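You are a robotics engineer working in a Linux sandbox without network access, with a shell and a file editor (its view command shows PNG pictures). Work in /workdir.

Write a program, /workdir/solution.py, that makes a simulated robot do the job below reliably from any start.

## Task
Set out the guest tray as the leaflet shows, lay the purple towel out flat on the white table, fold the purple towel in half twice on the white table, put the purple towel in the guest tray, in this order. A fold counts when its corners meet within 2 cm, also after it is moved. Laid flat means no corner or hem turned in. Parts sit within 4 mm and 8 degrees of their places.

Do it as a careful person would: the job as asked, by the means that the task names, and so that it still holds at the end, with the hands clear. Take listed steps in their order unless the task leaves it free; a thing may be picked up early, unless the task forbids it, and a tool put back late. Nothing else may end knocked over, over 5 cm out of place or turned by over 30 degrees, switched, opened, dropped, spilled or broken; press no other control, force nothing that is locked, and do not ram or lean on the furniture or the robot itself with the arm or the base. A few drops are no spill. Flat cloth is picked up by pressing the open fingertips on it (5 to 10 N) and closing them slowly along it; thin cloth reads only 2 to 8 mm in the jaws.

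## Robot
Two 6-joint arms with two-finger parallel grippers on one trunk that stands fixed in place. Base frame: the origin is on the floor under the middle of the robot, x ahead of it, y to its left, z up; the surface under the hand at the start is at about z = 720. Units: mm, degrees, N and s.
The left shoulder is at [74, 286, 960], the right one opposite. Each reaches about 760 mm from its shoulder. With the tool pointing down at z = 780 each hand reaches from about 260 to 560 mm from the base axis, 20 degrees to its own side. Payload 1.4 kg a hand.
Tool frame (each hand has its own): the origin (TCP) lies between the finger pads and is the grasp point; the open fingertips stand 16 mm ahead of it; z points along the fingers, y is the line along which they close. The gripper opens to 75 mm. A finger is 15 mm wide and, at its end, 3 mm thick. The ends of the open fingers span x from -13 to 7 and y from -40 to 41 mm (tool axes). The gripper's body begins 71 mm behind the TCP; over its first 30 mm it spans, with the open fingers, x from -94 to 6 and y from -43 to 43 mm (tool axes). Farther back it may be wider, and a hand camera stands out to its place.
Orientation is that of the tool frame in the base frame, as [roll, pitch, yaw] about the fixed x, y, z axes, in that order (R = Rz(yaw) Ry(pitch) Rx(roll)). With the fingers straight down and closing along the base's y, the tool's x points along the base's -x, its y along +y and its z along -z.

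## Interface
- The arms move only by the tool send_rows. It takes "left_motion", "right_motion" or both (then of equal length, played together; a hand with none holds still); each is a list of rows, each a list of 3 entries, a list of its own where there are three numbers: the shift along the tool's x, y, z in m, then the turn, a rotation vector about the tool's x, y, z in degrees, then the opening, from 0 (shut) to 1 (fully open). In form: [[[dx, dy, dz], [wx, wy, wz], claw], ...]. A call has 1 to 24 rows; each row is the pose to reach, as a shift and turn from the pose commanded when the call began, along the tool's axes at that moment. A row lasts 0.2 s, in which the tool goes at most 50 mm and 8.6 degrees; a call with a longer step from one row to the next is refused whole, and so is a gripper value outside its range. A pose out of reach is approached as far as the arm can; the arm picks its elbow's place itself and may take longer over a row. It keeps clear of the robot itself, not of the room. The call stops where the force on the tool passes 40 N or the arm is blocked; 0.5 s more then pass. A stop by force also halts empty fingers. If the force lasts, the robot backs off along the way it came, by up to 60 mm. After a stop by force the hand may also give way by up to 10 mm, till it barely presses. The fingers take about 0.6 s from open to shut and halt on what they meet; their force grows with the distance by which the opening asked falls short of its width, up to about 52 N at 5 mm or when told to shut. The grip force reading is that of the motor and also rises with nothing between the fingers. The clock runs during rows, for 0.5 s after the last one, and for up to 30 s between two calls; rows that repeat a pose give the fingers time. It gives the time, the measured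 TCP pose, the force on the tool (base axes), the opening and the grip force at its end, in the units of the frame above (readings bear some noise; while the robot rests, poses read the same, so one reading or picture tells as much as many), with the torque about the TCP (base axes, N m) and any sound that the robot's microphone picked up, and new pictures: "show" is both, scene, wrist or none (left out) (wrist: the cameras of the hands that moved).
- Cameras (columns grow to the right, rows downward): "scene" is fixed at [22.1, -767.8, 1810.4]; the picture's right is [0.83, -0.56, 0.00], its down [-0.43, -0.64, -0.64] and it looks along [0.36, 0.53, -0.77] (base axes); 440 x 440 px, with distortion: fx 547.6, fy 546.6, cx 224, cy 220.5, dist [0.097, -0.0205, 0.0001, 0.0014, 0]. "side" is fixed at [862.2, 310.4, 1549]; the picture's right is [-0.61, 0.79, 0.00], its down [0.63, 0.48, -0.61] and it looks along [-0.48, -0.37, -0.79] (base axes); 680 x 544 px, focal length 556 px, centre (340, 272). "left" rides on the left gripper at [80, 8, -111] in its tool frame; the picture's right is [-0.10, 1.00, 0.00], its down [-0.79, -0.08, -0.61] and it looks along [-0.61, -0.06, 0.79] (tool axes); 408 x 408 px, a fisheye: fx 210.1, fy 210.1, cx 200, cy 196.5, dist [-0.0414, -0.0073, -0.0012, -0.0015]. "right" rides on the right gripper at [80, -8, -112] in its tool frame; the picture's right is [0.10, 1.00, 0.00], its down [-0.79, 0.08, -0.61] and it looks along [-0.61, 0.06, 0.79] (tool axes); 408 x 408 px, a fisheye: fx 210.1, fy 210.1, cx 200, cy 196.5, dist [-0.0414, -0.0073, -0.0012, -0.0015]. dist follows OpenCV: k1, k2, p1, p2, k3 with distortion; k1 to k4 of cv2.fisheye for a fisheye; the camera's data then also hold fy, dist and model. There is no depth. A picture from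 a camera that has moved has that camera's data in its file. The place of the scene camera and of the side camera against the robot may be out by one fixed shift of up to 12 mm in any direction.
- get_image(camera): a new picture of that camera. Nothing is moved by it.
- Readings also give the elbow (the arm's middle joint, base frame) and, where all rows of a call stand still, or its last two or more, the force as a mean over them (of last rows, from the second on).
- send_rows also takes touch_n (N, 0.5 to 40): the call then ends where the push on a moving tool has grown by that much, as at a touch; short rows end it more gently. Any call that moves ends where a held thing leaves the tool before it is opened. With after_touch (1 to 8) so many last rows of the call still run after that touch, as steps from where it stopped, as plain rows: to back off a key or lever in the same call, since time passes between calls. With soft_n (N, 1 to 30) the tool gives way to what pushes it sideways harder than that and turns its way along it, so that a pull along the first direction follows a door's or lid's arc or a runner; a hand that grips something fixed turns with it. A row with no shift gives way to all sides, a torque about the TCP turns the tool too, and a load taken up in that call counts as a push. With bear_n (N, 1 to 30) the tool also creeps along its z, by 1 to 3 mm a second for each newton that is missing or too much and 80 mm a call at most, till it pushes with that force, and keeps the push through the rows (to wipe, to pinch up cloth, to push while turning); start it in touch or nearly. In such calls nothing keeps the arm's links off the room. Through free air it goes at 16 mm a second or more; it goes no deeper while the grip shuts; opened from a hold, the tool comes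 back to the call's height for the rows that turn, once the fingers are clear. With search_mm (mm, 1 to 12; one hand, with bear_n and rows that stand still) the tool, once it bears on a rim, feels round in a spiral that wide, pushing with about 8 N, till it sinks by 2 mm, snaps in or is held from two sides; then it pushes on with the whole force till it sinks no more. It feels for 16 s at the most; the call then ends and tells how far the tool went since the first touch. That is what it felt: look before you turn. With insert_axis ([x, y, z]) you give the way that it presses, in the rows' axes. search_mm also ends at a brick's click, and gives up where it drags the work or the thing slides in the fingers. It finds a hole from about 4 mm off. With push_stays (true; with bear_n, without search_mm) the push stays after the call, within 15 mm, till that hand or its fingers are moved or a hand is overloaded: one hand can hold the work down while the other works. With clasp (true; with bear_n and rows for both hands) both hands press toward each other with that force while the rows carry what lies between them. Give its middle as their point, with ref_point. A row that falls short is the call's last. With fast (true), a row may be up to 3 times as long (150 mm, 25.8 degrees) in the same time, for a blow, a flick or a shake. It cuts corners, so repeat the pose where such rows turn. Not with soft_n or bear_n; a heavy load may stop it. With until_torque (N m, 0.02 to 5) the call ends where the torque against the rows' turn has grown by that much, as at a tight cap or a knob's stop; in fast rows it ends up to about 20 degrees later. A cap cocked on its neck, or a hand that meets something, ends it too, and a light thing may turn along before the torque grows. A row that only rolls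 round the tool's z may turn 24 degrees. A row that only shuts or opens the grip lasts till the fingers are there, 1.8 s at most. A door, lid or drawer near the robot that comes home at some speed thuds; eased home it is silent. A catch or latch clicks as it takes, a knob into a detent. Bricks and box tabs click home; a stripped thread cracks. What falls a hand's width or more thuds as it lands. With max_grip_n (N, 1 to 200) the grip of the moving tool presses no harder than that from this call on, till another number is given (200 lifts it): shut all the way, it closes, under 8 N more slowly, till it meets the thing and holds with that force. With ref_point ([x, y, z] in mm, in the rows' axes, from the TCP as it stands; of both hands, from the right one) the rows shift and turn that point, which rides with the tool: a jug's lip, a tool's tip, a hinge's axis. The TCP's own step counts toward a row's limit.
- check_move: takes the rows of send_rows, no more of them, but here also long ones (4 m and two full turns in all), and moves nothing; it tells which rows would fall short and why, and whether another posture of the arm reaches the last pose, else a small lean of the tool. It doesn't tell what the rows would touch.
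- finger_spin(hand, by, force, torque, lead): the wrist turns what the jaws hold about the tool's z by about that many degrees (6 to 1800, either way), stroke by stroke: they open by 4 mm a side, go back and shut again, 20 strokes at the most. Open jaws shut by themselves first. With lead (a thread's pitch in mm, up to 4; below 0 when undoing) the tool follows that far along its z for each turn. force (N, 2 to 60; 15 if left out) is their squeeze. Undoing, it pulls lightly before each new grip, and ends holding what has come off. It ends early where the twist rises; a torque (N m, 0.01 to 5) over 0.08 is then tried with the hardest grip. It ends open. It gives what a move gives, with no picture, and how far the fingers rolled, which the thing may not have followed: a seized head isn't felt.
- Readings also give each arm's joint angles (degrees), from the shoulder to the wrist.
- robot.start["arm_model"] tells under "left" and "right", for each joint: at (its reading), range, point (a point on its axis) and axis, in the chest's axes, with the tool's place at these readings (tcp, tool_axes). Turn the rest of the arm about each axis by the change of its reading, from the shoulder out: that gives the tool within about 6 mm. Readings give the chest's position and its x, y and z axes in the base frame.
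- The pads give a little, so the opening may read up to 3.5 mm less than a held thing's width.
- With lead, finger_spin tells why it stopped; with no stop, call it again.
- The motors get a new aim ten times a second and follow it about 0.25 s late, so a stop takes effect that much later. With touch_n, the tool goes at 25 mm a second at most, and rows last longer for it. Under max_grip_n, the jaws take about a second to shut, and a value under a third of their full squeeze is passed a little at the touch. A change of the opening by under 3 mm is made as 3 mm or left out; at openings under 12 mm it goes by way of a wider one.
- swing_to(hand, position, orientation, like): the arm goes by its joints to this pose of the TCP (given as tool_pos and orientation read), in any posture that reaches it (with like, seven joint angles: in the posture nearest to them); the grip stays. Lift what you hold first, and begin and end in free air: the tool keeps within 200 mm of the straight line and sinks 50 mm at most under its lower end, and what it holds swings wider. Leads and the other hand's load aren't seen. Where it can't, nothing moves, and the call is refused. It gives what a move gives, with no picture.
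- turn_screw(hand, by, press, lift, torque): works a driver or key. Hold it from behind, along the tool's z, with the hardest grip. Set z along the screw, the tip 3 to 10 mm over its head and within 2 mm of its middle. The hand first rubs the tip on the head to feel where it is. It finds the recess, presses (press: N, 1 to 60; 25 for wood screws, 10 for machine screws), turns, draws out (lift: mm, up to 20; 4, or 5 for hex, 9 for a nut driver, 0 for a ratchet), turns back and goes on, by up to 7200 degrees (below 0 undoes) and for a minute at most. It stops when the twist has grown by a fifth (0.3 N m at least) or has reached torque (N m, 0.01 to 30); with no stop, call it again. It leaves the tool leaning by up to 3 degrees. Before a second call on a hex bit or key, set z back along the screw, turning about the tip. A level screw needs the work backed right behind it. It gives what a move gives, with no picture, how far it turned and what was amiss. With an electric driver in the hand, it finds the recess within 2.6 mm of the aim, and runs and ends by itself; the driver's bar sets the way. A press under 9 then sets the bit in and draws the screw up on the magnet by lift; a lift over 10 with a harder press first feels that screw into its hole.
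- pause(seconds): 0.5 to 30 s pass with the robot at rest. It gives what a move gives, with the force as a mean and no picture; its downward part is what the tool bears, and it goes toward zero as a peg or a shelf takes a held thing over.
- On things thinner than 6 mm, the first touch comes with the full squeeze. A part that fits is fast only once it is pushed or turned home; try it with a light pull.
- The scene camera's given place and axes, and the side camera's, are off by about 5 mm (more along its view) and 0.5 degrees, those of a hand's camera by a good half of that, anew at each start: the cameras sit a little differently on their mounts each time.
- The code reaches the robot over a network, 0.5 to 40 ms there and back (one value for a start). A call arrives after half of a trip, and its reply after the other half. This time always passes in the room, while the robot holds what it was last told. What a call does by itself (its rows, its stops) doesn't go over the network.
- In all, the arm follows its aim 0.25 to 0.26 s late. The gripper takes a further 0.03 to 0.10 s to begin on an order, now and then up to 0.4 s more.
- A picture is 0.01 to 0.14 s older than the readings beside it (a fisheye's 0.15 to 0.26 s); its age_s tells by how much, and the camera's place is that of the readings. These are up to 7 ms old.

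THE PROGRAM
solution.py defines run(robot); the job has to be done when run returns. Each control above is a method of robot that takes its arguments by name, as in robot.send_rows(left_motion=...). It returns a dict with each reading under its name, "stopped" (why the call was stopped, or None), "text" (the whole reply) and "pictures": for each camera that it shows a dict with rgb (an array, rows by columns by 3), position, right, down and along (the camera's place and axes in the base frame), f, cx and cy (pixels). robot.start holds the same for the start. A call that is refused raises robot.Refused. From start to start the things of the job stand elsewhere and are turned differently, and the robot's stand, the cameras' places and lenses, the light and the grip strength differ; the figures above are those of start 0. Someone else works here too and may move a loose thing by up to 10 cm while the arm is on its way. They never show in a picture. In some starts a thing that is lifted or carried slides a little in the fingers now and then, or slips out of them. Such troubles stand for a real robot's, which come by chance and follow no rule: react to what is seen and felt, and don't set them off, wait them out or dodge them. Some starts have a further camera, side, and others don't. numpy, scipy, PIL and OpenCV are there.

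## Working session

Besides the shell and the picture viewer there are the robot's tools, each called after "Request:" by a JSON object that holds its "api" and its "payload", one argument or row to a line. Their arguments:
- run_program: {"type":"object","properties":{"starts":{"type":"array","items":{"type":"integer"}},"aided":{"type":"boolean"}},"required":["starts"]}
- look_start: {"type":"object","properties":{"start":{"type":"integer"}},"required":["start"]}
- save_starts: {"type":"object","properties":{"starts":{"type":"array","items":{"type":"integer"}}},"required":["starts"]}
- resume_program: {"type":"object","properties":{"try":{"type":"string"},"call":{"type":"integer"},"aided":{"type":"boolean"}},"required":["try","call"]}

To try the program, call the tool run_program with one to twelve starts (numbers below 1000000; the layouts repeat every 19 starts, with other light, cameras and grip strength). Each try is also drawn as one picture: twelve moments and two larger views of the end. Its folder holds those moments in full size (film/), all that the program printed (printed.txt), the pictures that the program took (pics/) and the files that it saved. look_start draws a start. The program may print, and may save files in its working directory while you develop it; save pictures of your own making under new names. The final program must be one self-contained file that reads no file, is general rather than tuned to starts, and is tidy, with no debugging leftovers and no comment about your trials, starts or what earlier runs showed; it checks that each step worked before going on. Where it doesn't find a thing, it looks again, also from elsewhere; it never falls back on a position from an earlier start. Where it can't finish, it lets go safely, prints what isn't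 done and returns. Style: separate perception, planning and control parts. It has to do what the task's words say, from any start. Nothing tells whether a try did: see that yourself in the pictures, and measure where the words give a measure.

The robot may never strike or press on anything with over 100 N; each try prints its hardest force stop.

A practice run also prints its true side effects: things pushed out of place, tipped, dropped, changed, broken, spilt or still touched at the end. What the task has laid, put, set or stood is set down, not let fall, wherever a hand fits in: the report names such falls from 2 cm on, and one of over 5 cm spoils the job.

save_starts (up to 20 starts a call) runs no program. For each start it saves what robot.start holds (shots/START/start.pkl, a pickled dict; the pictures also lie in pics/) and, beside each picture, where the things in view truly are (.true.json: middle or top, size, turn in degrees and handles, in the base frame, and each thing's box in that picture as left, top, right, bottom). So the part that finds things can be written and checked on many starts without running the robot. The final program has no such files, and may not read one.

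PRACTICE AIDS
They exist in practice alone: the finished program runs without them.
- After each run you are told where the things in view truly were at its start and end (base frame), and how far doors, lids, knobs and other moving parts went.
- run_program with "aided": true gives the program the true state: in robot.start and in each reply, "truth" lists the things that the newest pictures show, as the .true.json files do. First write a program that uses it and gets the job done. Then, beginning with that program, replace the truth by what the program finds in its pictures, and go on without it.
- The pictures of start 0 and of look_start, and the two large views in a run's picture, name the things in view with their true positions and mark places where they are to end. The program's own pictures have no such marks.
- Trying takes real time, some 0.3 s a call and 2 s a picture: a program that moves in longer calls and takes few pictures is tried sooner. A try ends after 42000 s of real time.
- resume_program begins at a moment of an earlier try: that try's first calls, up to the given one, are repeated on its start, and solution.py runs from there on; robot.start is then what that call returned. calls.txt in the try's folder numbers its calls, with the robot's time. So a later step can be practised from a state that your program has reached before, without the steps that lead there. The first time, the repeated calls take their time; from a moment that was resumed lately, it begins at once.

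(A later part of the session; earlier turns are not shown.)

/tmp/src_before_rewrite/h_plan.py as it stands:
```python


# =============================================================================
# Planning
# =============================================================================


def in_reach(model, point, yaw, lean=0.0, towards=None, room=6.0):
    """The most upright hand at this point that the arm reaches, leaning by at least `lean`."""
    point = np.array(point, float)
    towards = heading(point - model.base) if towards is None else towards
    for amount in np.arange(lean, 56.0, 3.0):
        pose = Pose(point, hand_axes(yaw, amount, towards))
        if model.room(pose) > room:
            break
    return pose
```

```bash
cd /workdir && cat src/i_towel_plan.py src/h_plan.py
```

```text
# =============================================================================
# Planning: the towel
# =============================================================================

AHEAD, LEFT = vec(1.0, 0.0), vec(0.0, 1.0)


def turned(way, degrees):
    return turn([0, 0, degrees])[:2, :2] @ way


class Workplace:
    """Where the towel is worked on: left of the board, clear of the robot, in reach of both hands."""

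    def __init__(self, board):
        self.board_side = board.p[1] + BOARD_HALF[1]
        self.right = float(np.clip(20.0, self.board_side + 45, self.board_side + 100))
        self.middle = self.right + TOWEL_WIDTH / 2
        self.near = max(240.0, board.p[0] - BOARD_HALF[0] - 10)
        self.far = 682.0
        self.fold_lines = {1: 292.0, 2: 312.0}
        self.turned = vec(428.0, self.middle - 20)
        self.bounds = vec(130.0, self.board_side - 120), vec(800.0, self.board_side + 520)


class Pull:
    """Fingertips pressed on the cloth draw it along. They begin at `start`, and each leg adds stations."""

    def __init__(self, start, yaw):
        self.stations = [(start, yaw)]

    def by(self, shift, swing=0.0):
        start, yaw = self.stations[-1]
        count = math.ceil(max(norm(shift) / 45, abs(swing) / 12))
        self.stations += [(start + shift * k / count, yaw + swing * k / count) for k in range(1, count + 1)]
        return self

    def around(self, lever, swing):
        """Swings about the point that lies `lever` from the fingers."""
        start, yaw = self.stations[-1]
        for angle in np.linspace(0, swing, math.ceil(abs(swing) / 12) + 1)[1:]:
            self.stations.append((start + lever - turned(lever, angle), yaw + angle))
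        return self

    def poses(self, model, z):
        poses = []
        for place, yaw in self.stations:
            clear_of_body = min(0.0, (place[0] - 295) * 0.3) * max(0.0, math.cos(math.radians(yaw)))
            poses.append(tips_level_at(model, at_height(place, z), yaw, clear_of_body))
        return poses

    def room(self, model):
        return min(model.room(pose) for pose in self.poses(model, TABLE))


def flattening_pulls(towel, place):
    """Pulls that take the towel further toward lying flat in its place, the best first; none once it does."""
    far, near = (towel.far_right + towel.far_left) / 2, (towel.near_right + towel.near_left) / 2
    far_way = -left_of(unit(towel.far_left - towel.far_right))
    near_way = -left_of(unit(towel.near_left - towel.near_right))
    slack = TOWEL_LENGTH - towel.lengths
    misplaced = (min(towel.near_right[0], towel.near_left[0]) < 218 or towel.near_right[0] > place.near + 75
                 or abs(heading(near_way)) > 14 or not -30 < near[1] - place.middle < 45)
    if slack.max() < 14 and not misplaced:
        return []
    room_ahead = place.far - far[0]
    if slack.min() > 40 or misplaced:
        ends = [(far - far_way * 22, far_way, vec(place.far - 22, place.middle + 10)),
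                (near + near_way * 22, near_way, vec(place.near + 10, place.middle))]
        return [Pull(start, heading(way)).by(end - start, -heading(way)) for start, way, end in ends[0 if room_ahead > 30 else 1:]]
    ends = [(near + near_way * 22, -towel.ahead), (far - far_way * 22, towel.ahead)]
    side = towel.left * (1 if slack[1] > slack[0] else -1)
    return [Pull(start + side * aside, heading(towel.ahead)).by(way * (slack.max() + 25))
            for aside in (80, 40) for start, way in (ends if near[0] - place.near > room_ahead else ends[::-1])]


def tow(towel, swing, target):
    """The pull that turns the towel by `swing` and takes its middle nearest to the target.

    Drawn by one edge, the cloth follows like a trailer: it stays flat, and turns about a point beyond its middle.
    """
    choices = []
    for way, half in zip((towel.ahead, towel.left, -towel.ahead, -towel.left), np.tile(towel.half, 2)):
        hitch = half - 30
        pivot = 0.32 * norm(towel.half) ** 2 / hitch
        rest = target - towel.middle - pivot * (turned(way, swing) - way)
        drawn = way * np.clip(rest @ way, 0, 140)
        yaw = wrap(heading(way) + swing / 2 + 20, 180) - 20 - swing / 2
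        choices.append((norm(rest - drawn), Pull(towel.middle + way * hitch, yaw).by(drawn).around(-way * (hitch + pivot), swing)))
    return min(choices, key=lambda choice: choice[0])[1]


def next_turn(towel, place):
    """The pull that takes the doubled towel further toward lying with its hems on the right; None once it does."""
    across_stripes = towel.ahead if towel.hems[0] else towel.left
    swing = -45 - wrap(heading(across_stripes) + 45, 180)
    if abs(swing) > 65:
        return tow(towel, swing / 2, towel.middle + vec(38 if swing < 0 else -5, 90))
    off = towel.middle - place.turned
    if abs(swing) < 14 and min(towel.near_left[0], towel.near_right[0]) > 262 and off[0] < 50 and abs(off[1]) < 38:
        return None
    return tow(towel, swing, place.turned)


def tilted(pose, way, degrees):
    """Turned about its fingertips so that the finger toward `way` stands higher."""
    tips, rotation = pose.outward(UP * FINGERTIP), turn(vec(way[1], -way[0], 0) * degrees)
    return Pose(tips + rotation @ (pose.p - tips), rotation @ pose.R)


class End:
    """One end of the edge that a fold takes over, with the corner that it has to meet."""

    def __init__(self, arm, corner, flank, lean, inset, drift, hover, trust, onward):
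        self.arm, self.corner, self.flank, self.lean, self.inset, self.drift = arm, corner, flank, lean, inset, drift
        self.hover, self.trust, self.onward = hover, trust, onward
        self.goal = None


class Fold:
    """The near edge is pinched near both its ends, lifted, and laid over onto the far edge.

    One finger stands on the table and one on the cloth, `bite` from the edge. The tuck between them
    unrolls the way the edge is carried.
    """

    def __init__(self, towel, layers, place, left, right):
        self.layers, self.hems, self.way = layers, towel.hems, towel.ahead
        self.length = TOWEL_LENGTH if layers == 1 else TOWEL_WIDTH
        self.bite = TUNE["bite", layers]
        self.opening = self.bite + TUNE["outside", layers]
        self.top = TABLE + layers * LAYER
        self.free = self.length / 2 - self.bite
        self.hover = 58.0 if layers == 1 else 48.0
        self.ends = [End(right, towel.near_right, -1, *TUNE["right", layers]), End(left, towel.near_left, 1, *TUNE["left", layers])]
        self.middle = towel.middle + self.way * (place.fold_lines[layers] - towel.middle[0]) / self.way[0]

    def side(self, end):
        return left_of(self.way) * end.flank

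    @property
    def yaw(self):
        return heading(self.way) + 90

    def pinch_pose(self, end):
        middle = end.corner + self.way * (self.bite - self.opening / 2) - self.side(end) * end.inset
        level = tips_level_at(end.arm.model, at_height(middle, TABLE + self.layers), self.yaw, end.lean)
        return tilted(level, self.way, TUNE["tilt", self.layers])

    def raised(self):
        """Poses that lift the edge and draw the rest of the cloth till its middle is near the fold's line."""
        span = norm(self.ends[0].arm.tip[:2] - self.ends[-1].arm.tip[:2]) + sum(end.inset for end in self.ends)
        poses = {}
        for end in self.ends:
            place = self.middle - self.way * 38 + self.side(end) * (span / 2 - end.inset)
            end.goal = place + self.way * (self.length / 2 + 38) + self.side(end) * end.inset
            high = tips_at(end.arm.model, at_height(place, TABLE + 1.42 * self.free - 19), self.yaw, end.lean)
            poses[end.arm] = [end.arm.pose.shifted(UP * 30), high]
        return poses

    def square_to_goals(self):
        self.way = left_of(unit(self.ends[0].goal - self.ends[1].goal))

    def pose(self, end, short, height):
        place = end.goal - self.way * short - self.side(end) * end.inset + left_of(self.way) * end.drift
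        return tips_at(end.arm.model, at_height(place, self.top + height), self.yaw, end.lean)

    def arc(self, end):
        """Keeps the lifted cloth just slack enough that the fold doesn't roll beyond the middle."""
        heights = np.linspace(self.free, self.hover, 4)
        return [self.pose(end, height + self.bite + spare + TUNE['back', self.layers, end.flank], height) for height, spare in zip(heights, (22, 4, -8, -17))]


class Carry:
    """The folded towel is pinched from above near its closed end, hung from there, and laid into the bay.

    It is lifted toward its hems and set down away from them, so that the loose ends always trail. The fingers
    point toward the hems when they clamp the layers, so that these stay nearly even while they hang.
    """

    def __init__(self, towel, tray, model):
        self.model, self.lift = model, TUNE["lift"]
        from_end = TUNE["tail"] + FULL_OPENING / 2
        self.grip = (towel.far_left + towel.near_left) / 2 - towel.left * from_end
        self.to_hems, self.way = -towel.left, tray.R[:2, 0]
        self.yaw = heading(self.way) - 90
        self.open_at = tray.outward(at_height(BAY + vec(TOWEL_LENGTH / 4 - from_end + TUNE["ahead"], 8), TRAY_FLOOR + 11))
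        self.rest = self.open_at - at_height(self.way * TUNE["still"], 0)
        self.lean = lean_of(tips_level_at(model, self.open_at, self.yaw))

    def pinch_pose(self):
        low = 4 if TUNE["tail"] < 0 else 0
        level = tips_level_at(self.model, at_height(self.grip, TABLE + 11 - low), heading(self.to_hems) + 90, min(self.lean, 25.0))
        return tilted(level, self.to_hems, 1.5 * low)

    def clamping(self, upright, opening, share):
        """The hand on its way from upright to its tilt, turned about the fingertip that is farther from the hems."""
        pivot = upright.outward(UP * FINGERTIP) - at_height(self.to_hems * (TUNE["loose"] / 2 + 1), 0)
        rotation = turn(vec(self.to_hems[1], -self.to_hems[0], 0) * TUNE["tilt"] * share)
        closer = upright.p - at_height(self.to_hems * (TUNE["loose"] - opening) / 2, 0)
        return Pose(pivot + rotation @ (closer - pivot), rotation @ upright.R)

    def spread_pose(self):
        return tips_at(self.model, self.open_at, self.yaw, self.lean)

    def pose(self, short, height):
        return tips_at(self.model, self.rest + at_height(-self.way * short, height), self.yaw, self.lean)

    def way_over(self, start):
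        lifts = [start.shifted(at_height(self.to_hems * along * TUNE["drag"], up * self.lift)) for along, up in ((0.5, 0.6), (0.8, 1.1))]
        return lifts + [self.pose(TUNE["drag"] + 12, 1.05 * self.lift)]

    def way_down(self):
        return [self.pose(along * TUNE["drag"], up * self.lift) for along, up in ((1.0, 0.8), (0.62, 0.55), (0.25, 0.27), (0.0, 0.06))]


def at_level(pose, z):
    return Pose(at_height(pose.p, z), pose.R)


# =============================================================================
# Planning: hand poses
# =============================================================================


def least_lean(model, pose_at, most=50.0):
    """The pose_at(lean) with the least lean that the arm reaches with room to spare, or else the roomiest."""
    rooms = []
    for lean in np.arange(0.0, most + 1, 5.0):
        rooms.append(model.room(pose_at(lean)))
        if rooms[-1] > 5:
            low, high = max(lean - 5, 0), lean
            while high - low > 1:
                middle = (low + high) / 2
                low, high = (low, middle) if model.room(pose_at(middle)) > 5 else (middle, high)
            return pose_at(high)
    return pose_at(5.0 * np.argmax(rooms))


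def lean_of(pose):
    return math.degrees(math.acos(min(-pose.R[2, 2], 1.0)))


def leaning_out(model, point, axes, lean):
    """These axes with the fingers swung away from the arm's shoulder."""
    outward = direction(heading(point - model.base))
    return turn(vec(outward[1], -outward[0], 0) * lean) @ axes


def in_reach(model, point, yaw, lean=0.0):
    """The hand at this point, leaning outward as far as the arm needs."""
    point = np.array(point, float)
    return least_lean(model, lambda more: Pose(point, leaning_out(model, point, hand_axes(yaw, lean), more)))


def on_tips(point, axes):
    return Pose(point - axes[:, 2] * FINGERTIP + UP * 6 * abs(axes[2, 0]), axes)


def tips_at(model, point, yaw, lean=0.0):
    """The hand with its fingertips at this point, leaning outward as far as the arm needs."""
    return least_lean(model, lambda more: on_tips(point, leaning_out(model, point, hand_axes(yaw, lean), more)))


def tips_level_at(model, point, yaw, lean=0.0):
    """The hand with both fingertips at this point's height: it leans only about the line of closing."""
    sense = 1 if abs(wrap(heading(point - model.base) - yaw)) < 90 else -1
    return least_lean(model, lambda more: on_tips(point, hand_axes(yaw, lean + sense * more)), 40.0)
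```

```bash
cd /workdir && cat src/j_control.py src/k_scene.py src/g_kinematics.py
```

```text
# =============================================================================
# Control: moving the true hands through the world
# =============================================================================

MOST_ROWS = 24
JOINT_STEP = vec(7.5, 7.5, 7.5, 7.5, 7.5, 10.0)


class Trouble(Exception):
    """A step did not work."""


def in_steps(starts, waypoints, stride, swing, least=1):
    """Poses for one row each, taking several hands together in straight lines through their waypoints."""
    rows = []
    for goals in waypoints:
        steps = [start.step_to(goal) for start, goal in zip(starts, goals)]
        count = max(least, *[math.ceil(max(norm(step[:3]) / stride, norm(step[3:]) / swing)) for step in steps])
        rows += [[start.blend(goal, (k + 1) / count) for start, goal in zip(starts, goals)] for k in range(count)]
        starts = goals
    return rows


@dataclass
class Aim:
    """What an arm is told: the pose as its motors read it, the opening, and how hard the fingertips press down.

    `wish` is the true pose that this is meant to bring about, `slack` the side of its friction that each joint
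    is on, and `spare` what else its aim needs to be ahead of it.
    """

    pose: Pose
    opening: float
    press: float = 0.0
    wish: Pose = None
    slack: np.ndarray = 0.0
    spare: np.ndarray = 0.0
    rows: int = 1


class Body:
    """The robot's controls, with its latest readings."""

    def __init__(self, robot):
        self.robot = robot
        self.left, self.right = Arm(self, "left"), Arm(self, "right")
        self.take(robot.start)

    def take(self, readings):
        self.readings = readings
        for arm in (self.left, self.right):
            arm.joints = arm.model.joints_of(readings, arm.side)
            arm.width = float(readings[arm.side + "_gripper_width"])
            arm.force = np.array(readings[arm.side + "_force"], float)

    def send(self, aims, **options):
        """Sends {arm: [aim for each row]}; gives why the call ended early, or None."""
        motions = {arm.side + "_motion": arm.rows_for(own) for arm, own in aims.items()}
        self.take(self.robot.send_rows(**motions, **options))
        ended = self.readings["stopped"] or next((key for key in self.readings if "out of reach" in key), None)
        for arm, own in aims.items():
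            arm.aim = own[-1]
            if ended:
                arm.aim = Aim(read_pose(self.readings, arm.side), own[-1].opening)
        return ended

    def move(self, goals, stride=35.0, swing=7.0, rows=1, dwell=0, opening=None, press=None, **options):
        """Takes {arm: [waypoints]} together in straight lines, in at least so many rows, while the opening and
        the press change evenly to the given ones. Gives why that ended early, or None."""
        arms = list(goals)
        count = max(len(own) for own in goals.values())
        waypoints = [[own[min(k, len(own) - 1)] for own in goals.values()] for k in range(count)]
        starts = [arm.stand for arm in arms]
        path = in_steps(starts, waypoints, stride, swing)
        if len(path) < rows:
            path = [[start.blend(goal, (k + 1) / rows) for start, goal in zip(starts, waypoints[-1])] for k in range(rows)]
        ramp = np.r_[np.arange(1, len(path) + 1) / len(path), np.ones(dwell)]
        path += [path[-1]] * dwell
        wishes = {}
        for k, arm in enumerate(arms):
            openings = arm.aim.opening + (0 if opening is None else opening - arm.aim.opening) * ramp
            presses = arm.aim.press + (0 if press is None else press - arm.aim.press) * ramp
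            wishes[arm] = list(zip([poses[k] for poses in path], openings, presses))
        done, ended = 0, None
        while done < len(path) and not ended:
            aims = {arm: [arm.aim] for arm in arms}
            for together in zip(*[arm.aims_for(wishes[arm][done:done + MOST_ROWS]) for arm in arms]):
                parts = in_steps([own[-1].pose for own in aims.values()], [[aim.pose for aim in together]], 48.0, 8.4,
                                 min(max(aim.rows for aim in together), 8))
                if len(aims[arms[0]]) + len(parts) > MOST_ROWS + 1:
                    break
                for k, (own, aim) in enumerate(zip(aims.values(), together)):
                    own += [replace(aim, pose=poses[k]) for poses in parts]
                done += 1
            ended = self.send({arm: own[1:] for arm, own in aims.items()}, **options)
        return ended

    def settle(self, goals, tolerance=1.0, tries=3, **options):
        """Takes out what the soft joints leave of the way to {arm: pose}."""
        for _ in range(tries):
            off = {arm: [goal] for arm, goal in goals.items() if norm((arm.pose.p - goal.p) * vec(1, 1, 0.5)) > tolerance}
            if off:
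                self.move(off, dwell=1, **options)

    def shift(self, arms, shift, **options):
        return self.move({arm: [arm.stand.shifted(shift)] for arm in arms}, **options)

    def jaws(self, arms, opening, **options):
        """Takes the fingers there with the hands at rest."""
        return self.send({arm: [replace(arm.aim, opening=opening)] for arm in arms}, **options)

    def pause(self, seconds):
        self.take(self.robot.pause(seconds=seconds))


class Arm:
    """One arm, spoken to in poses of its true hand in the world."""

    def __init__(self, body, side):
        start = body.robot.start
        self.body, self.side = body, side
        self.model = ArmModel(start, side)
        self.given_mount = read_pose(start, side).inverse() @ camera_pose(start["pictures"][side])
        self.mount = self.given_mount
        self.mount_errors, self.whites = [], []
        self.joints = self.width = self.force = None
        self.aim = Aim(read_pose(start, side), FULL_OPENING)

    @property
    def pose(self):
        return self.model.true_chain(self.joints)[0]

    @property
    def tip(self):
        return self.pose.outward(UP * FINGERTIP)

    @property
    def stand(self):
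        """Where the next move starts. Pressed fingertips stick, so their place tells little about the aim."""
        return self.aim.wish if self.aim.press else self.pose

    def aims_for(self, wishes):
        """Aims that take the true hand from where it is through these (pose, opening, press).

        Each joint keeps the lead that its aim has over it in free air. The lead is changed by what
        friction takes where the joint turns back, and by what the joint gives under the press.
        """
        model, joints, slack, spare = self.model, self.joints, self.aim.slack, self.aim.spare
        if self.aim.press:
            joints = self._joints_for(self.aim.wish, joints)
        else:
            told = model.solve(self.aim.pose, joints, model.chain)
            spare = 0.0 if told is None else told - joints - model.lead(joints, slack, 0.0)
        aims = []
        for pose, opening, press in wishes:
            before, joints = joints, self._joints_for(pose, joints)
            slack = np.clip(slack + (joints - before) / 0.15, -1, 1)
            told = model.chain(joints + spare + model.lead(joints, slack, press))[0]
            rows = int(np.max(np.abs(joints - before) / JOINT_STEP) + 0.9) or 1
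            aims.append(Aim(told, opening, press, pose, slack, spare, rows))
        return aims

    def _joints_for(self, pose, near):
        """Where the arm is too short for the pose, the hand leans outward till it gets there."""
        outward = direction(heading(pose.p - self.model.base))
        for lean in range(0, 50, 2):
            joints = self.model.solve(Pose(pose.p, turn(vec(outward[1], -outward[0], 0) * lean) @ pose.R), near)
            if joints is not None and self.model.to_stops(joints)[2:4].min() > 1.0:
                return joints
        raise Trouble(f"the {self.side} hand can't reach {np.round(pose.p)}")

    def move(self, *waypoints, **options):
        return self.body.move({self: waypoints}, **options)

    def shift(self, shift, **options):
        return self.move(self.stand.shifted(shift), **options)

    def settle(self, goal, **options):
        self.body.settle({self: goal}, **options)

    def jaws(self, opening, **options):
        return self.body.jaws([self], opening, **options)

    def ease_to(self, goal, tries=4):
        """Comes to a pose finely: each joint arrives the way that it will go on turning when the hand sinks."""
        for _ in range(tries):
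            joints = self._joints_for(goal, self.joints)
            higher = self._joints_for(goal.shifted(UP * 3), joints)
            run_up = self.model.true_chain(higher + np.where(higher - joints > 0.01, 0.4, -0.4))[0]
            ended = self.move(run_up, run_up, goal, stride=12, dwell=2)
            trace("  ease", goal.step_to(self.pose) * 10)  #dev
            if norm(self.pose.p - goal.p) > 10:
                ended = ended or "something is in its way"
            if ended or norm((self.pose.p - goal.p)[:2]) < 0.6:
                break
        return ended

    def can_reach(self, *waypoints):
        """Whether the robot would let the hand go through these poses to the last one."""
        aims = self.aims_for([(pose, self.aim.opening, 0.0) for pose in waypoints[-MOST_ROWS:]])
        reply = self.body.robot.check_move(**{self.side + "_motion": self.rows_for(aims)})
        "short" in reply["text"] and trace("  reach", reply["text"][26:150])  #dev
        return not any("would fall short" in key for key in reply)

    def rows_for(self, aims):
        steps = [self.aim.pose.inverse() @ aim.pose for aim in aims]
        return [[(step.p / 1000).tolist(), turn_vector(step.R).tolist(), float(np.clip(aim.opening / FULL_OPENING, 0, 1))]
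                for step, aim in zip(steps, aims)]

    def learn_touch(self, z):
        """The fingertips stand on something of this height."""
        before = self.pose
        self.model.learn_height(self.joints, vec(-6 * np.sign(before.R[2, 0]), 0, FINGERTIP), z)
        self.aim.wish = self.pose @ before.inverse() @ self.stand

    def picture(self):
        picture = self.body.robot.get_image(camera=self.side)["pictures"][self.side]
        return View(picture, self.pose @ self.mount, self.mount, self.width, self.whites)

    def learn_mount(self, view):
        errors = measure_mount(view, self.given_mount)
        if errors is not None:
            self.mount_errors.append(errors)
            self.mount = view.mount = self.given_mount.nudged(np.median(self.mount_errors, axis=0))


# =============================================================================
# The job: finding the tray, and teaching each arm where it truly is
# =============================================================================


class Scene:
    """Where the tray and its board are. Every picture that shows the tray refines the model of its arm."""

    def __init__(self, body):
        self.body = body
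        self.tray = self.board = None

    def look(self, arm):
        view = arm.picture()
        fit = fit_tray(view, self.tray, vec(3, 3, 3, 0.6, 0.6, 0.6), (5, 3, 2, 2))
        if fit.share < 0.4 and fit.agreeing < 150 and self._find_moved_tray(view):
            return view
        if fit.agreeing > 45 and fit.share > 0.4:
            view.camera = view.camera.nudged(fit.values)
            arm.model.learn(arm.joints, arm.mount, view.camera, fit.information)
        return view

    def _find_moved_tray(self, view):
        rough = search_tray(view, self.tray.yaw + np.arange(-30.0, 31.0, 5.0))
        if rough is None:
            return False
        fit = fit_tray(view, rough, vec(15, 15, 1, 0.2, 0.2, 4), (10, 7, 5, 3, 2, 2))
        if fit.agreeing < 150 or fit.share < 0.6:
            return False
        tray = view.camera @ view.camera.nudged(fit.values).inverse() @ rough
        self.tray = on_floor(tray.outward(UP * TRAY_TOP), tray.yaw)
        return True

    def sight_tray(self, arm):
        """Teaches an arm that may still be far off; tells whether its picture showed the tray."""
        view = arm.picture()
        arm.learn_mount(view)
        tray = self.tray or search_tray(view)
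        if tray is None:
            return False
        for start in (view.camera, match_tray_area(view, tray)):
            view.camera = start
            for reaches in ((12, 9, 7, 5, 3, 2), (4, 3, 2, 2)):
                fit = fit_tray(view, tray, vec(60, 60, 60, 10, 10, 10), reaches)
                view.camera = view.camera.nudged(fit.values)
            if fit.agreeing > 130 and fit.share > 0.55:
                if self.tray is None:
                    self.tray, self.board = tray, tray @ on_floor(BOARD_MIDDLE)
                arm.model.learn(arm.joints, arm.mount, view.camera, fit.information)
                return True
        return False

    def find_tray(self):
        left, right = self.body.left, self.body.right
        if self.sight_tray(left) or self.sight_tray(right):
            return
        for y in (-200.0, -350.0, -80.0):
            right.move(Pose((380, y, 980), hand_axes()), dwell=2)
            if self.sight_tray(right):
                return
        raise Trouble("the tray isn't found")

    def teach(self, arm, poses):
        seen = 0
        for pose in poses:
            if arm.model.room(pose) > 5:
                arm.move(pose, dwell=2)
                seen += self.sight_tray(arm)
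        if seen < 2:
            raise Trouble(f"the {arm.side} hand's camera doesn't show the tray clearly")


# =============================================================================
# The arm's model: kinematics, and how far the true hand is from the read one
# =============================================================================


def read_pose(readings, side):
    axes = Rotation.from_euler("xyz", readings[side + "_orientation"], degrees=True).as_matrix()
    return Pose(readings[side + "_tool_pos"], axes)


class ArmModel:
    """An arm's chain with its errors: joint offsets, sag under its weight, and shifts at the base and the hand."""

    SPREAD = np.r_[[5.0], [3.0] * 5, [0.7] * 3, [15.0] * 3, [4.0] * 3, [1.0] * 3]
    USUAL = np.r_[np.zeros(6), 1.0, -1.3, 1.3, np.zeros(9)]
    UNEXPLAINED = np.diag(vec(0.6, 0.6, 0.6, 0.12, 0.12, 0.12) ** 2)
    FRICTION_LAG = vec(0.16, 0.43, 0.33, 0.16, 0.2, 0.27)
    # The readings are unreliable near a straight elbow and near the stop of the wrist's pitch.
    KEEP_OFF = np.array([[0, 0], [0, 0], [39, 0], [0, -6], [0, 0], [0, 0]])
    STIFFNESS = vec(80.0, 70.0, 80.0, 22.0, 16.0, 16.0)

    def __init__(self, start, side):
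        model = start["arm_model"][side]
        self.moving = [i for i, axis in enumerate(model["axis"]) if norm(axis) > 0.5]
        self.zero = np.array(model["at"])[self.moving]
        self.limits = np.array(model["range"])[self.moving] + self.KEEP_OFF
        self.points = np.array(model["point"])[self.moving]
        self.axes = np.array([unit(model["axis"][i]) for i in self.moving])
        self.chest = Pose(start["chest position"], np.array(start["chest axes"]).T)
        self.tool = Pose(model["tcp"], Rotation.from_matrix(np.array(model["tool_axes"]).T).as_matrix())
        self.errors = self.USUAL.copy()
        self.sightings = []

    @property
    def base(self):
        return self.chest.outward(self.points[0])

    def chain(self, joints):
        """The read pose of the hand, and a point on each joint's axis with that axis."""
        frame, points, axes = self.chest, [], []
        for point, axis, angle in zip(self.points, self.axes, joints - self.zero):
            points.append(frame.outward(point))
            axes.append(frame.R @ axis)
            rotation = turn(axis * angle)
            frame = frame @ Pose(point - rotation @ point, rotation)
        return frame @ self.tool, np.array(points), np.array(axes)

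    def true_chain(self, joints, errors=None):
        errors = self.errors if errors is None else errors
        hand, points, axes = self.chain(joints)
        levers = np.array([points[4], points[4], hand.p]) - points[1:4]
        weight = (axes[1:4, 1] * levers[:, 0] - axes[1:4, 0] * levers[:, 1]) / 300.0
        hand, points, axes = self.chain(joints + errors[:6] + np.r_[0, weight * errors[6:9], 0, 0])
        return hand.shifted(errors[9:12]) @ Pose(errors[12:15], turn(errors[15:])), points + errors[9:12], axes

    def lead(self, joints, slack, press):
        """Degrees by which the aim must be ahead of each joint, against its friction and to press down."""
        hand, points, axes = self.chain(joints)
        torques = -press * np.cross(axes, hand.outward(UP * FINGERTIP) - points)[:, 2] / 1000
        return self.FRICTION_LAG * slack + np.degrees(torques / self.STIFFNESS)

    def solve(self, target, joints, chain=None):
        """Joint angles near the given ones that put the hand at the target; None if there are none."""
        for _ in range(25):
            hand, points, axes = (chain or self.true_chain)(joints)
            miss = hand.step_to(target)
            if norm(miss) < 0.03:
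                return joints
            slopes = np.vstack([np.radians(np.cross(axes, hand.p - points)).T, axes.T])
            step = np.linalg.solve(slopes.T @ slopes + 1e-3 * np.eye(6), slopes.T @ miss)
            joints = joints + step * min(1.0, 25.0 / np.abs(step).max())
        return None

    def room(self, target):
        """Degrees that the tightest joint has left with the hand at the target; negative if out of reach."""
        outward = heading(target.p - self.base)
        sense = self.axes[0, 2]
        rest = self.zero[0] + sense * wrap(outward - heading(self.tool.p - self.points[0]))
        roll = self.zero[5] + np.sign(self.axes[5, 2]) * wrap(
            heading(target.R[:, 1]) - heading(self.tool.R[:, 1]) - sense * (rest - self.zero[0]))
        joints = self.solve(target, vec(rest, 35.0, 90.0, 45.0, 90.0, roll))
        if joints is None:
            return -1.0
        return self.to_stops(joints).min()

    def to_stops(self, joints):
        """Degrees that each joint has left, whether it is where it reads or where it seems to be."""
        both = np.array([joints, joints + self.errors[:6]])
        return np.minimum(both - self.limits[:, 0], self.limits[:, 1] - both).min(axis=0)

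    def joints_of(self, readings, side):
        """Joint angles that agree with the finer reading of the tool's pose."""
        rough = np.array(readings[side + "_joint angles"], float)[self.moving]
        fine = self.solve(read_pose(readings, side), rough, self.chain)
        return rough if fine is None else fine

    def learn(self, joints, mount, camera, information):
        """Takes in a camera pose that a picture has shown."""
        covariance = 0.5 * np.linalg.inv(information + 1e-5 * np.eye(6)) + self.UNEXPLAINED
        weight = np.linalg.cholesky(np.linalg.inv(covariance)).T
        self._refit(lambda errors: weight @ (self.true_chain(joints, errors)[0] @ mount).step_to(camera))

    def learn_height(self, joints, point, z):
        """Takes in the height at which a point of the hand has touched."""
        self._refit(lambda errors: (z - self.true_chain(joints, errors)[0].outward([point])[:, 2]) / 0.7)

    def _refit(self, miss):
        steps = 0.05 * np.eye(len(self.errors))
        for _ in range(3):
            here = miss(self.errors)
            slopes = np.stack([(here - miss(self.errors + step)) / 0.05 for step in steps], axis=1)
            newest = (slopes, here + slopes @ self.errors)
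            rows = np.vstack([s[0] for s in self.sightings + [newest]] + [np.diag(1 / self.SPREAD)])
            sides = np.concatenate([s[1] for s in self.sightings + [newest]] + [self.USUAL / self.SPREAD])
            self.errors = np.linalg.lstsq(rows, sides, rcond=None)[0]
        self.sightings.append(newest)
```

```bash
cd /workdir && cat src/a_geometry.py src/b_shapes.py exp/dev.py exp/e30.py; diff exp/e30.py exp/e31.py
```

```text
import math
from dataclasses import dataclass, replace

import cv2
import numpy as np
from scipy import ndimage, optimize
from scipy.spatial.transform import Rotation

# =============================================================================
# Geometry
# =============================================================================

UP = np.array([0.0, 0.0, 1.0])
FINGERS_DOWN = np.diag([-1.0, 1.0, -1.0])


def vec(*values):
    return np.array(values, float)


def norm(v):
    return float(np.linalg.norm(v))


def unit(v):
    return np.asarray(v, float) / max(norm(v), 1e-9)


def at_height(xy, z):
    return vec(xy[0], xy[1], z)


def heading(v):
    return math.degrees(math.atan2(v[1], v[0]))


def direction(degrees):
    return vec(math.cos(math.radians(degrees)), math.sin(math.radians(degrees)))


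def wrap(degrees, period=360.0):
    return (degrees + period / 2) % period - period / 2


def turn(rotation_vector):
    """Rotation matrix of a rotation vector in degrees."""
    return cv2.Rodrigues(np.radians(np.asarray(rotation_vector, float)))[0]


def turn_vector(matrix):
    return Rotation.from_matrix(matrix).as_rotvec(degrees=True)


def hand_axes(yaw=0.0, lean=0.0, towards=None):
    """Fingers down, turned by yaw, their tips then swung by lean to the heading `towards`."""
    way = direction(yaw if towards is None else towards)
    return turn(vec(way[1], -way[0], 0.0) * lean) @ turn([0, 0, yaw]) @ FINGERS_DOWN


class Pose:
    """A rigid frame: place p in mm and axes R as columns."""

    def __init__(self, p=(0.0, 0.0, 0.0), R=None):
        self.p = np.array(p, float)
        self.R = np.eye(3) if R is None else np.array(R, float)

    def __matmul__(self, other):
        return Pose(self.p + self.R @ other.p, self.R @ other.R)

    def inverse(self):
        return Pose(-self.R.T @ self.p, self.R.T)

    def outward(self, points):
        return np.asarray(points, float) @ self.R.T + self.p

    def inward(self, points):
        return (np.asarray(points, float) - self.p) @ self.R

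    def shifted(self, shift):
        return Pose(self.p + shift, self.R)

    def nudged(self, step):
        """Shifted by step[:3] and turned about its own origin by step[3:], in outer axes."""
        return Pose(self.p + step[:3], turn(step[3:]) @ self.R)

    def step_to(self, other):
        return np.r_[other.p - self.p, turn_vector(other.R @ self.R.T)]

    def blend(self, other, share):
        return self.nudged(self.step_to(other) * share)

    @property
    def yaw(self):
        return heading(self.R[:, 0])


# =============================================================================
# Known shapes (mm). The world frame is the base frame, levelled on the tray.
# =============================================================================

TABLE = 720.0
BOARD = 728.0
TRAY_FLOOR = 734.0
TRAY_TOP = 754.0

# In the tray's frame: its middle is the origin, and the towel bay is on the +y side.
TRAY_HALF = vec(134.0, 153.0)
TRAY_WALL = 6.0
DIVIDER_Y = -36.1
BOTTLE_RINGS = [vec(x, -61.5) for x in (96.0, 32.0, -32.0, -96.0)]
JAR_RING = vec(63.8, -114.1)
DISH_FRAME = vec(-63.8, -114.2)
DISH_FRAME_HALF = vec(42.0, 30.0)
BAY = vec(0.0, 57.0)
BOARD_MIDDLE = vec(-10.3, -77.3)
BOARD_HALF = vec(165.0, 240.0)

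# In the tool frame, with y counted from a finger's pad.
FULL_OPENING = 75.0
FINGERTIP = 16.0
FINGER_Z = vec(14.0, 6.0, -4.0, -16.0, -28.0, -40.0, -60.0)
FINGER_BACK_X = vec(-7.1, -14.5, -21.6, -29.1, -36.2, -45.0, -80.0)
FINGER_OUTER_Y = vec(-0.3, 2.3, 4.0, 6.1, 11.1, 16.1, 24.5)
FINGER_FRONT_X = 9.5
FINGER_END = vec(5.85, 1.5, FINGERTIP)

TOWEL_LENGTH = 410.0
TOWEL_WIDTH = 270.0
STRIPE_PITCH = TOWEL_LENGTH / 6
STRIPE_WIDTH = 8.0
LAYER = 4.5
# ---------------------------------------------------------------- development harness
import os, pickle, builtins, traceback
np.set_printoptions(precision=1, suppress=True, linewidth=220)
START = int(os.getcwd().split('start')[-1].split('_')[0]) if 'start' in os.getcwd() else 0
VARIANT = START // 19
_out = open('out.txt', 'w') if 'runs' in os.getcwd() else None
def say(*a): builtins.print(*a, file=_out, flush=True)
def wall():
    open('.t', 'w').write('x'); return os.stat('.t').st_mtime
class Recorder:
    def __init__(s, robot):
        s.robot = robot; s.start = robot.start; s.Refused = robot.Refused; s.truth = {}; s.n = 0; s.t0 = wall(); s.f = open('log.pkl', 'wb'); s.clock = 0
        s.keep('start', {}, robot.start)
    def keep(s, name, kw, res):
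        for t in res.get('truth', []): s.truth[t['name']] = t
        s.clock = res.get('clock', s.clock)
        pickle.dump((name, kw, res), s.f); s.f.flush(); return res
    def __getattr__(s, name):
        def call(**kw):
            s.n += 1
            res = s.keep(name, kw, getattr(s.robot, name)(**kw))
            odd = [f'{k}:{str(v)[:70]}' for k, v in res.items() if ('short' in k or 'sound' in k or 'reach' in k) and v]
            if res.get('stopped') or odd: say(f'   #{s.n} t={s.clock}', (res.get('stopped') or '')[:90], odd or '')
            return res
        return call
    def mark(s, *a): say(f'#{s.n} t={s.clock:.0f} w={wall() - s.t0:.0f}', *a)
    def state(s, body, scene):
        pickle.dump(dict(n=s.n, tray=(scene.tray.p, scene.tray.R), board=(scene.board.p, scene.board.R), truth=s.truth, start={k: v for k, v in s.start.items()},
                         **{a.side: (a.aim.pose.p, a.aim.pose.R, a.aim.opening, a.aim.press, a.aim.slack, a.model.errors, a.model.sightings, a.mount.p, a.mount.R) for a in (body.left, body.right)}), open(f'state{s.n}.pkl', 'wb'))
    def towel(s, tag='', cam=None):
        if cam: s.get_image(camera=cam)
        t = s.truth['purple towel']; C = np.array(t['own_corners'])
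        s.mark('TOWEL', tag, C.astype(int).tolist(), 'sides', np.linalg.norm(C - np.roll(C, -1, 0), axis=1).astype(int), 'top', t['top_z'], 'open', t['lies_open']); return C
REC = []
def fmt(a):
    if isinstance(a, (tuple, list)) and any(isinstance(b, np.ndarray) for b in a): return ' '.join(fmt(b) for b in a) + ' |'
    return str(np.round(a).astype(int).tolist()).replace(' ', '') if isinstance(a, np.ndarray) else str(a).replace(', ', ',')
NAMES={'shampoo bottle':'small shampoo bottle','conditioner bottle':'small conditioner bottle','body wash bottle':'small body wash bottle','lotion bottle':'small lotion bottle','soap dish':'china soap dish','soap':'guest soap','jar':'cotton pad jar','lid':'wooden jar lid'}
def trace(*a, truth=False, part=None):
    t = REC[0].truth.get('purple towel') if truth else None; more = ['TRUE', fmt(np.array(t['own_corners'])), t['lies_open']] if t else []
    if part is not None and NAMES[part.name] in REC[0].truth:
        q = REC[0].truth[NAMES[part.name]]; T = REC[0].truth['bamboo guest tray']['centre']; c = at_height(q['centre'], q['foot_top_z'][0])
        more = ['| err', fmt(part.pose.outward(UP * part.shape.height / 2) - q['centre']), 'seat', fmt(c - at_height(T, 0) - part.seat), 'tilt', q['tilt']]
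    REC[0].mark(*[fmt(round(b, 1) if isinstance(b, float) else b) for b in a], *more)
def keep_tags(rec, scene):
    tags = {}; look = scene.look
    def tagged(arm):
        v = look(arm); import sys; f = sys._getframe(2); w = f.f_locals.get('self'); p = f.f_locals.get('wanted') or f.f_locals.get('part') or getattr(w, 'load', None)
        if arm.side == 'right':
            tags[rec.n] = (f.f_code.co_name, p and p.name, v.camera.p, v.camera.R, v.mount.p, v.mount.R, v.opening, arm.pose.p, arm.pose.R, scene.tray.p, dict(rec.truth)); pickle.dump(tags, open('tags.pkl', 'wb'))
        return v
    scene.look = tagged
def begin(robot, teach=('left', 'right')):
    rec = Recorder(robot); REC[:] = [rec]; body = Body(rec); scene = Scene(body); L, R = body.left, body.right
    if rec.truth:
        t = rec.truth['bamboo guest tray']['centre']; scene.tray = on_floor(t); scene.board = scene.tray @ on_floor(BOARD_MIDDLE)
    rec.fake = getattr(type(robot), 'fake', False)
    if rec.fake: scene.sight_tray = lambda arm: True; scene.look = lambda arm: arm.picture()
    scene.find_tray(); T = scene.tray.p
    def P(x, y, z, *a): return Pose((T[0] + x, T[1] + y, z), hand_axes(*a))
    if 'left' in teach:
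        scene.teach(L, [in_reach(L.model, (T[0] + x, T[1] + y, z), yaw, lean) for x, y, z, yaw, lean in ((-20, 150, 890, -70, 10), (70, 130, 860, -20, 15), (20, 110, 900, 50, 0))])
    L.move(Pose((330, max(T[1] + 450, 250), 930), hand_axes(0, 10)))
    if 'right' in teach:
        scene.teach(R, [in_reach(R.model, (T[0] + x, T[1] + y, z), yaw, lean) for x, y, z, yaw, lean in ((0, -120, 930, 0, 10), (0, -60, 880, -60, 0), (20, 0, 880, 30, 20), (-30, 130, 880, 80, 25))])
    rec.mark('taught')
    return rec, body, scene, L, R
def resumed(robot, path):
    S = pickle.load(open(path, 'rb')); now = robot.start; rec = Recorder(robot); REC[:] = [rec]; rec.start = S['start']; rec.truth = {**S['truth'], **rec.truth}; rec.fake = False
    body = Body(rec); scene = Scene(body); scene.tray = Pose(*S['tray']); scene.board = Pose(*S['board'])
    for a in (body.left, body.right):
        v = S[a.side]; a.aim = Aim(Pose(v[0], v[1]), v[2], slack=v[4]); a.model.errors, a.model.sightings, a.mount = v[5], v[6], Pose(v[7], v[8])
    body.pause(0.5)
    return rec, body, scene, body.left, body.right
def run(robot):
    try: experiment(robot)
    except Exception: say('CRASH', *[l.split(', ', 1)[-1][:150] for l in traceback.format_exc().split('\n')[1:] if l.startswith('  File') or not l.startswith(' ')][-6:]); builtins.print('failed, see out.txt')
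#    tail tilt loose tight share still ahead drag lift
VAR=[(28,28,28,20,1.2,34,20,163,190),(28,42,28,20,1.2,34,20,163,190),(28,55,24,22,1.2,34,20,163,190),(-8,36,30,20,.6,20,0,180,215)]
v=VAR[{0:0,2:1,3:2,4:3,5:0,6:1,7:2,8:3,9:1,10:2,13:0,16:3}.get(START%19,0)]
TUNE={"sweep":(22,15),('bite',1):30,('bite',2):44,('outside',1):18,('outside',2):18,**dict(zip(('tail','tilt','loose','tight','share','still','ahead','drag','lift'),v)),('stripe',1):7,('stripe',-1):3,'per height':1.5,
 ('right',1):(12,30,27,55,.4,16.5),('left',1):(0,20,3,43,.85,12),('right',2):(25,26,-4,0,0,12),('left',2):(-20,26,-1,0,0,12),
 ('back',1,1):0,('back',1,-1):0,('back',2,-1):5,('back',2,1):1,('tip',-1):36,('tip',1):36,('tilt',1):0,('tilt',2):5}
def fake_towel(rec,w,scene):
        C=[np.array(rec.truth['purple towel']['own_corners'])[:,:2]];p=w.place
        def rect(c,hx,hy,h=0,hems=(True,False)): return Outline([np.array(c)+turned(vec(a*hx,b*hy),h) for a,b in((1,-1),(1,1),(-1,1),(-1,-1))],1,hems)
        seq=[Outline(C[0],1,(True,False)),rect((p.near+205,p.middle),205,135),rect((394,p.middle),102,135),rect((432,p.middle+90),102,135,-43),rect(p.turned,135,102,4,(False,True))]+[rect((x,p.turned[1]),68,102,0,(False,True)) for x in (392,)]
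        if C[0][:2,0].mean()<p.far-30: seq.insert(1,rect((p.far-120,p.middle),120,135))
        globals()['find_towel']=lambda *a:seq.pop(0)
        ClothSight.corner=ClothSight.edge=ClothSight.stripe=lambda *a,**k:None;scene.look=lambda a:a.picture()
def experiment(robot):
    rec,body,scene,L,R=begin(robot)
    w=TowelWork(body,scene)
    if rec.fake: fake_towel(rec,w,scene)
    say('variant',(-1,*v),'yb',w.place.board_side)
    w.park_right()
    t=w.lay_flat();rec.towel('FLAT')
    t=w.fold_once(t);rec.towel('FOLD1')
    t=w.turn_doubled(t);rec.towel('TURNED')
    t=w.fold_again(t);rec.towel('FOLD2');rec.state(body,scene)
    c=w.carry(t);L.picture();rec.towel('END')
    L.move(in_reach(L.model,scene.tray.outward((10,70,900)),0),dwell=2);L.picture()
2,3c2,3
< VAR=[(28,28,28,20,1.2,34,20,163,190),(28,42,28,20,1.2,34,20,163,190),(28,55,24,22,1.2,34,20,163,190),(-8,36,30,20,.6,20,0,180,215)]
< v=VAR[{0:0,2:1,3:2,4:3,5:0,6:1,7:2,8:3,9:1,10:2,13:0,16:3}.get(START%19,0)]
---
> VAR=[(-8,0,30,20,.6,20,8,180,215),(-8,36,30,20,.6,20,8,180,215),(-12,18,26,20,1.0,28,8,180,215)]
> v=VAR[{0:0,2:1,3:2,4:0,5:1,6:2,7:0,8:1,9:2,10:0,13:1,16:2}.get(START%19,0)]
5,6c5,6
<  ('right',1):(12,30,27,55,.4,16.5),('left',1):(0,20,3,43,.85,12),('right',2):(25,26,-4,0,0,12),('left',2):(-20,26,-1,0,0,12),
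<  ('back',1,1):0,('back',1,-1):0,('back',2,-1):5,('back',2,1):1,('tip',-1):36,('tip',1):36,('tilt',1):0,('tilt',2):5}
---
>  ('right',1):(12,30,26,55,.4,16.5),('left',1):(0,20,-2,43,.85,12),('right',2):(25,26,-4,0,0,12),('left',2):(-20,26,-1,0,0,12),
>  ('back',1,1):0,('back',1,-1):0,('back',2,-1):5,('back',2,1):1,('tip',-1):39,('tip',1):39,('tilt',1):0,('tilt',2):5}
```

```bash
cd /workdir && cat exp/e25.py; echo ------; sed -n 1,60p src/i0_part_plan.py; cat dry.py | head -70
```

```text
import re
def experiment(robot):
    body=Body(robot);R=body.right;p0=R.aim.pose;out=[]
    y={0:-160,1:-270,2:-370,3:-470,4:-560,5:-60}[START]
    for z in (750,800,860):
        for yaw in (-120,-90,-60,-30,0,30,60,90):
            for lean in (-40,-20,0,20):
                A=hand_axes(yaw,lean);mid=Pose((380,y,880),hand_axes(yaw/2));rows=[]
                for P in (mid,Pose((380,y,z),A),Pose((80,y,z),A)):
                    s=p0.inverse()@P;rows.append([(s.p/1000).tolist(),turn_vector(s.R).tolist(),0.8])
                t=robot.check_move(right_motion=rows).get('right hand would fall short','')
                out.append((y,z,yaw,lean,t))
    pickle.dump(out,open('scan.pkl','wb'))
------


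# =============================================================================
# Planning: the parts
# =============================================================================

MOST_LEAN = 62.0


def hand_points(opening):
    """Points over the fingers, the gripper's body and its camera, in the tool frame."""
    points = []
    for z in np.arange(FINGERTIP, -66.0, -6.0):
        back = min(np.interp(-z, -FINGER_Z, FINGER_BACK_X), -12.0)
        thick = max(np.interp(-z, -FINGER_Z, FINGER_OUTER_Y), 3.0)
        points += [(x, side * (opening / 2 + y), z) for x in np.linspace(back, FINGER_FRONT_X - 2, 3 + int(-back / 14))
                   for y in (0, thick) for side in (1, -1)]
    points += [(x, y, -71) for x in np.linspace(-94, 10, 8) for y in np.linspace(-50, 50, 7)]
    points += [(x, y, -94) for x in np.linspace(30, 105, 6) for y in np.linspace(-30, 30, 5)]
    points += [(-94, y, z) for y in np.linspace(-45, 45, 5) for z in np.arange(-91, -200, -20)]
    points += [(x, y, -160) for x in (-40, 20, 105) for y in (-50, 0, 50)]
    return np.array(points, float)


def part_points(shape):
    return np.vstack([shape.contour(z, step=30.0) for z in np.linspace(0, shape.height, 4)])


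def clear_of_trunk(hand):
    """How far the gripper keeps in front of the robot's trunk, with room to turn."""
    points = hand.outward([(x, y, z) for x in (-94, 105) for y in (-42, 42) for z in (-90, -200)])
    return np.maximum(points[:, 0] - 178, np.abs(points[:, 1]) - 470).min()


def clear_of_pedestal(hand):
    """How far the gripper keeps off the block that the trunk stands on."""
    x, y, z = hand.outward([(x, y, z) for x in (-76, 8) for y in (-59, 59) for z in (-71, -110)]
                           + [(x, 0, z) for x in (50, 85) for z in (-105, -140)] + [(0, -40, 10), (0, 40, 10)]).T
    return np.max([x - 170, np.abs(y) - 470, z - 875], axis=0).min()


def swing_of(model, hand):
    """The hand's yaw, counted through the middle of the range of its wrist."""
    outward = heading(hand.p - model.base)
    return outward + wrap(heading(hand.R[:, 1]) - 90 - outward)


def way_between(model, start, goal):
    """Poses from start to goal that turn the hand the way that its wrist can, and keep it clear of the trunk."""
    swing = swing_of(model, goal) - swing_of(model, start)
    unswung = Pose(goal.p, turn(UP * -swing) @ goal.R)
    count = 1 + int(max(abs(swing) / 20, norm(start.step_to(unswung)[3:]) / 20, norm(goal.p - start.p) / 60))
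    poses = [start.blend(unswung, k / count).nudged(np.r_[0, 0, 0, UP * swing * k / count]) for k in range(1, count)]
    return [pose.shifted(vec(max(-clear_of_trunk(pose), 0), 0, 0)) for pose in poses] + [goal]


class Surroundings:
    """What the right hand and its load have to keep clear of."""

    def __init__(self, scene, parts):
"""kinematic dry run: python dry.py start [start...]"""
import sys,os,json,glob,pickle,runpy
from lib import *
class Refused(Exception): pass
class Fake:
    Refused=Refused;fake=True
    def __init__(s,k):
        s.start=pickle.load(open(f'/workdir/shots/{k%19}/start.pkl','rb'));T={}
        for f in glob.glob(f'/workdir/shots/{k%19}/pics/*.true.json'):
            for t in json.load(open(f))['things']: T[t['name']]=t
        s.start['truth']=list(T.values());s.start['stopped']=None;s.r={k:v for k,v in s.start.items() if k!='truth'};s.m={h:ArmModel(s.start,h) for h in('left','right')}
    def send_rows(s,**kw):
        r=dict(s.r);n=0
        for h in s.m:
            rows=kw.get(h+'_motion')
            if not rows: continue
            n=len(rows);assert n<=24
            p0=read_pose(r,h);last=Pose();q=s.m[h].joints_of(r,h)
            for d,w,g in rows:
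                P=Pose(np.array(d)*1000,turn(w));st=last.step_to(P);assert norm(st[:3])<50 and norm(st[3:])<8.6,st;last=P
                qq=q;q=s.m[h].solve(p0@P,q,s.m[h].chain);assert q is not None,(h,qq,(p0@P).p,d);lim=s.m[h].limits
                if (q<lim[:,0]+2).any() or (q>lim[:,1]-2).any(): s.limit(h,q,(p0@P).p)
            P=p0@P;r[h+'_tool_pos']=P.p;r[h+'_orientation']=Rotation.from_matrix(P.R).as_euler('xyz',degrees=True);r[h+'_joint angles']=np.insert(q,2,0);r[h+'_gripper_width']=max(g*75,15.)
        r['clock']+=n*.2+.5;s.r=r;return r
    def limit(s,h,q,p):
        if s.r['clock']!=getattr(s,'lc',-1) and getattr(s,'nl',0)<3: print('   LIMIT',round(s.r['clock']),h,q.round(),p.round());s.nl=getattr(s,'nl',0)+1
        s.lc=s.r['clock']
    def check_move(s,**kw): return {'text':''}
    def pause(s,seconds): return s.r
    def get_image(s,camera): return {'pictures':{camera:s.start['pictures'][camera]}}
for k in map(int,sys.argv[1:]):
    d=f'/workdir/tmp/dry_start{k}';os.makedirs(d,exist_ok=True);os.chdir(d);print('=====',k)
    runpy.run_path('/workdir/solution.py')['run'](Fake(k))
```

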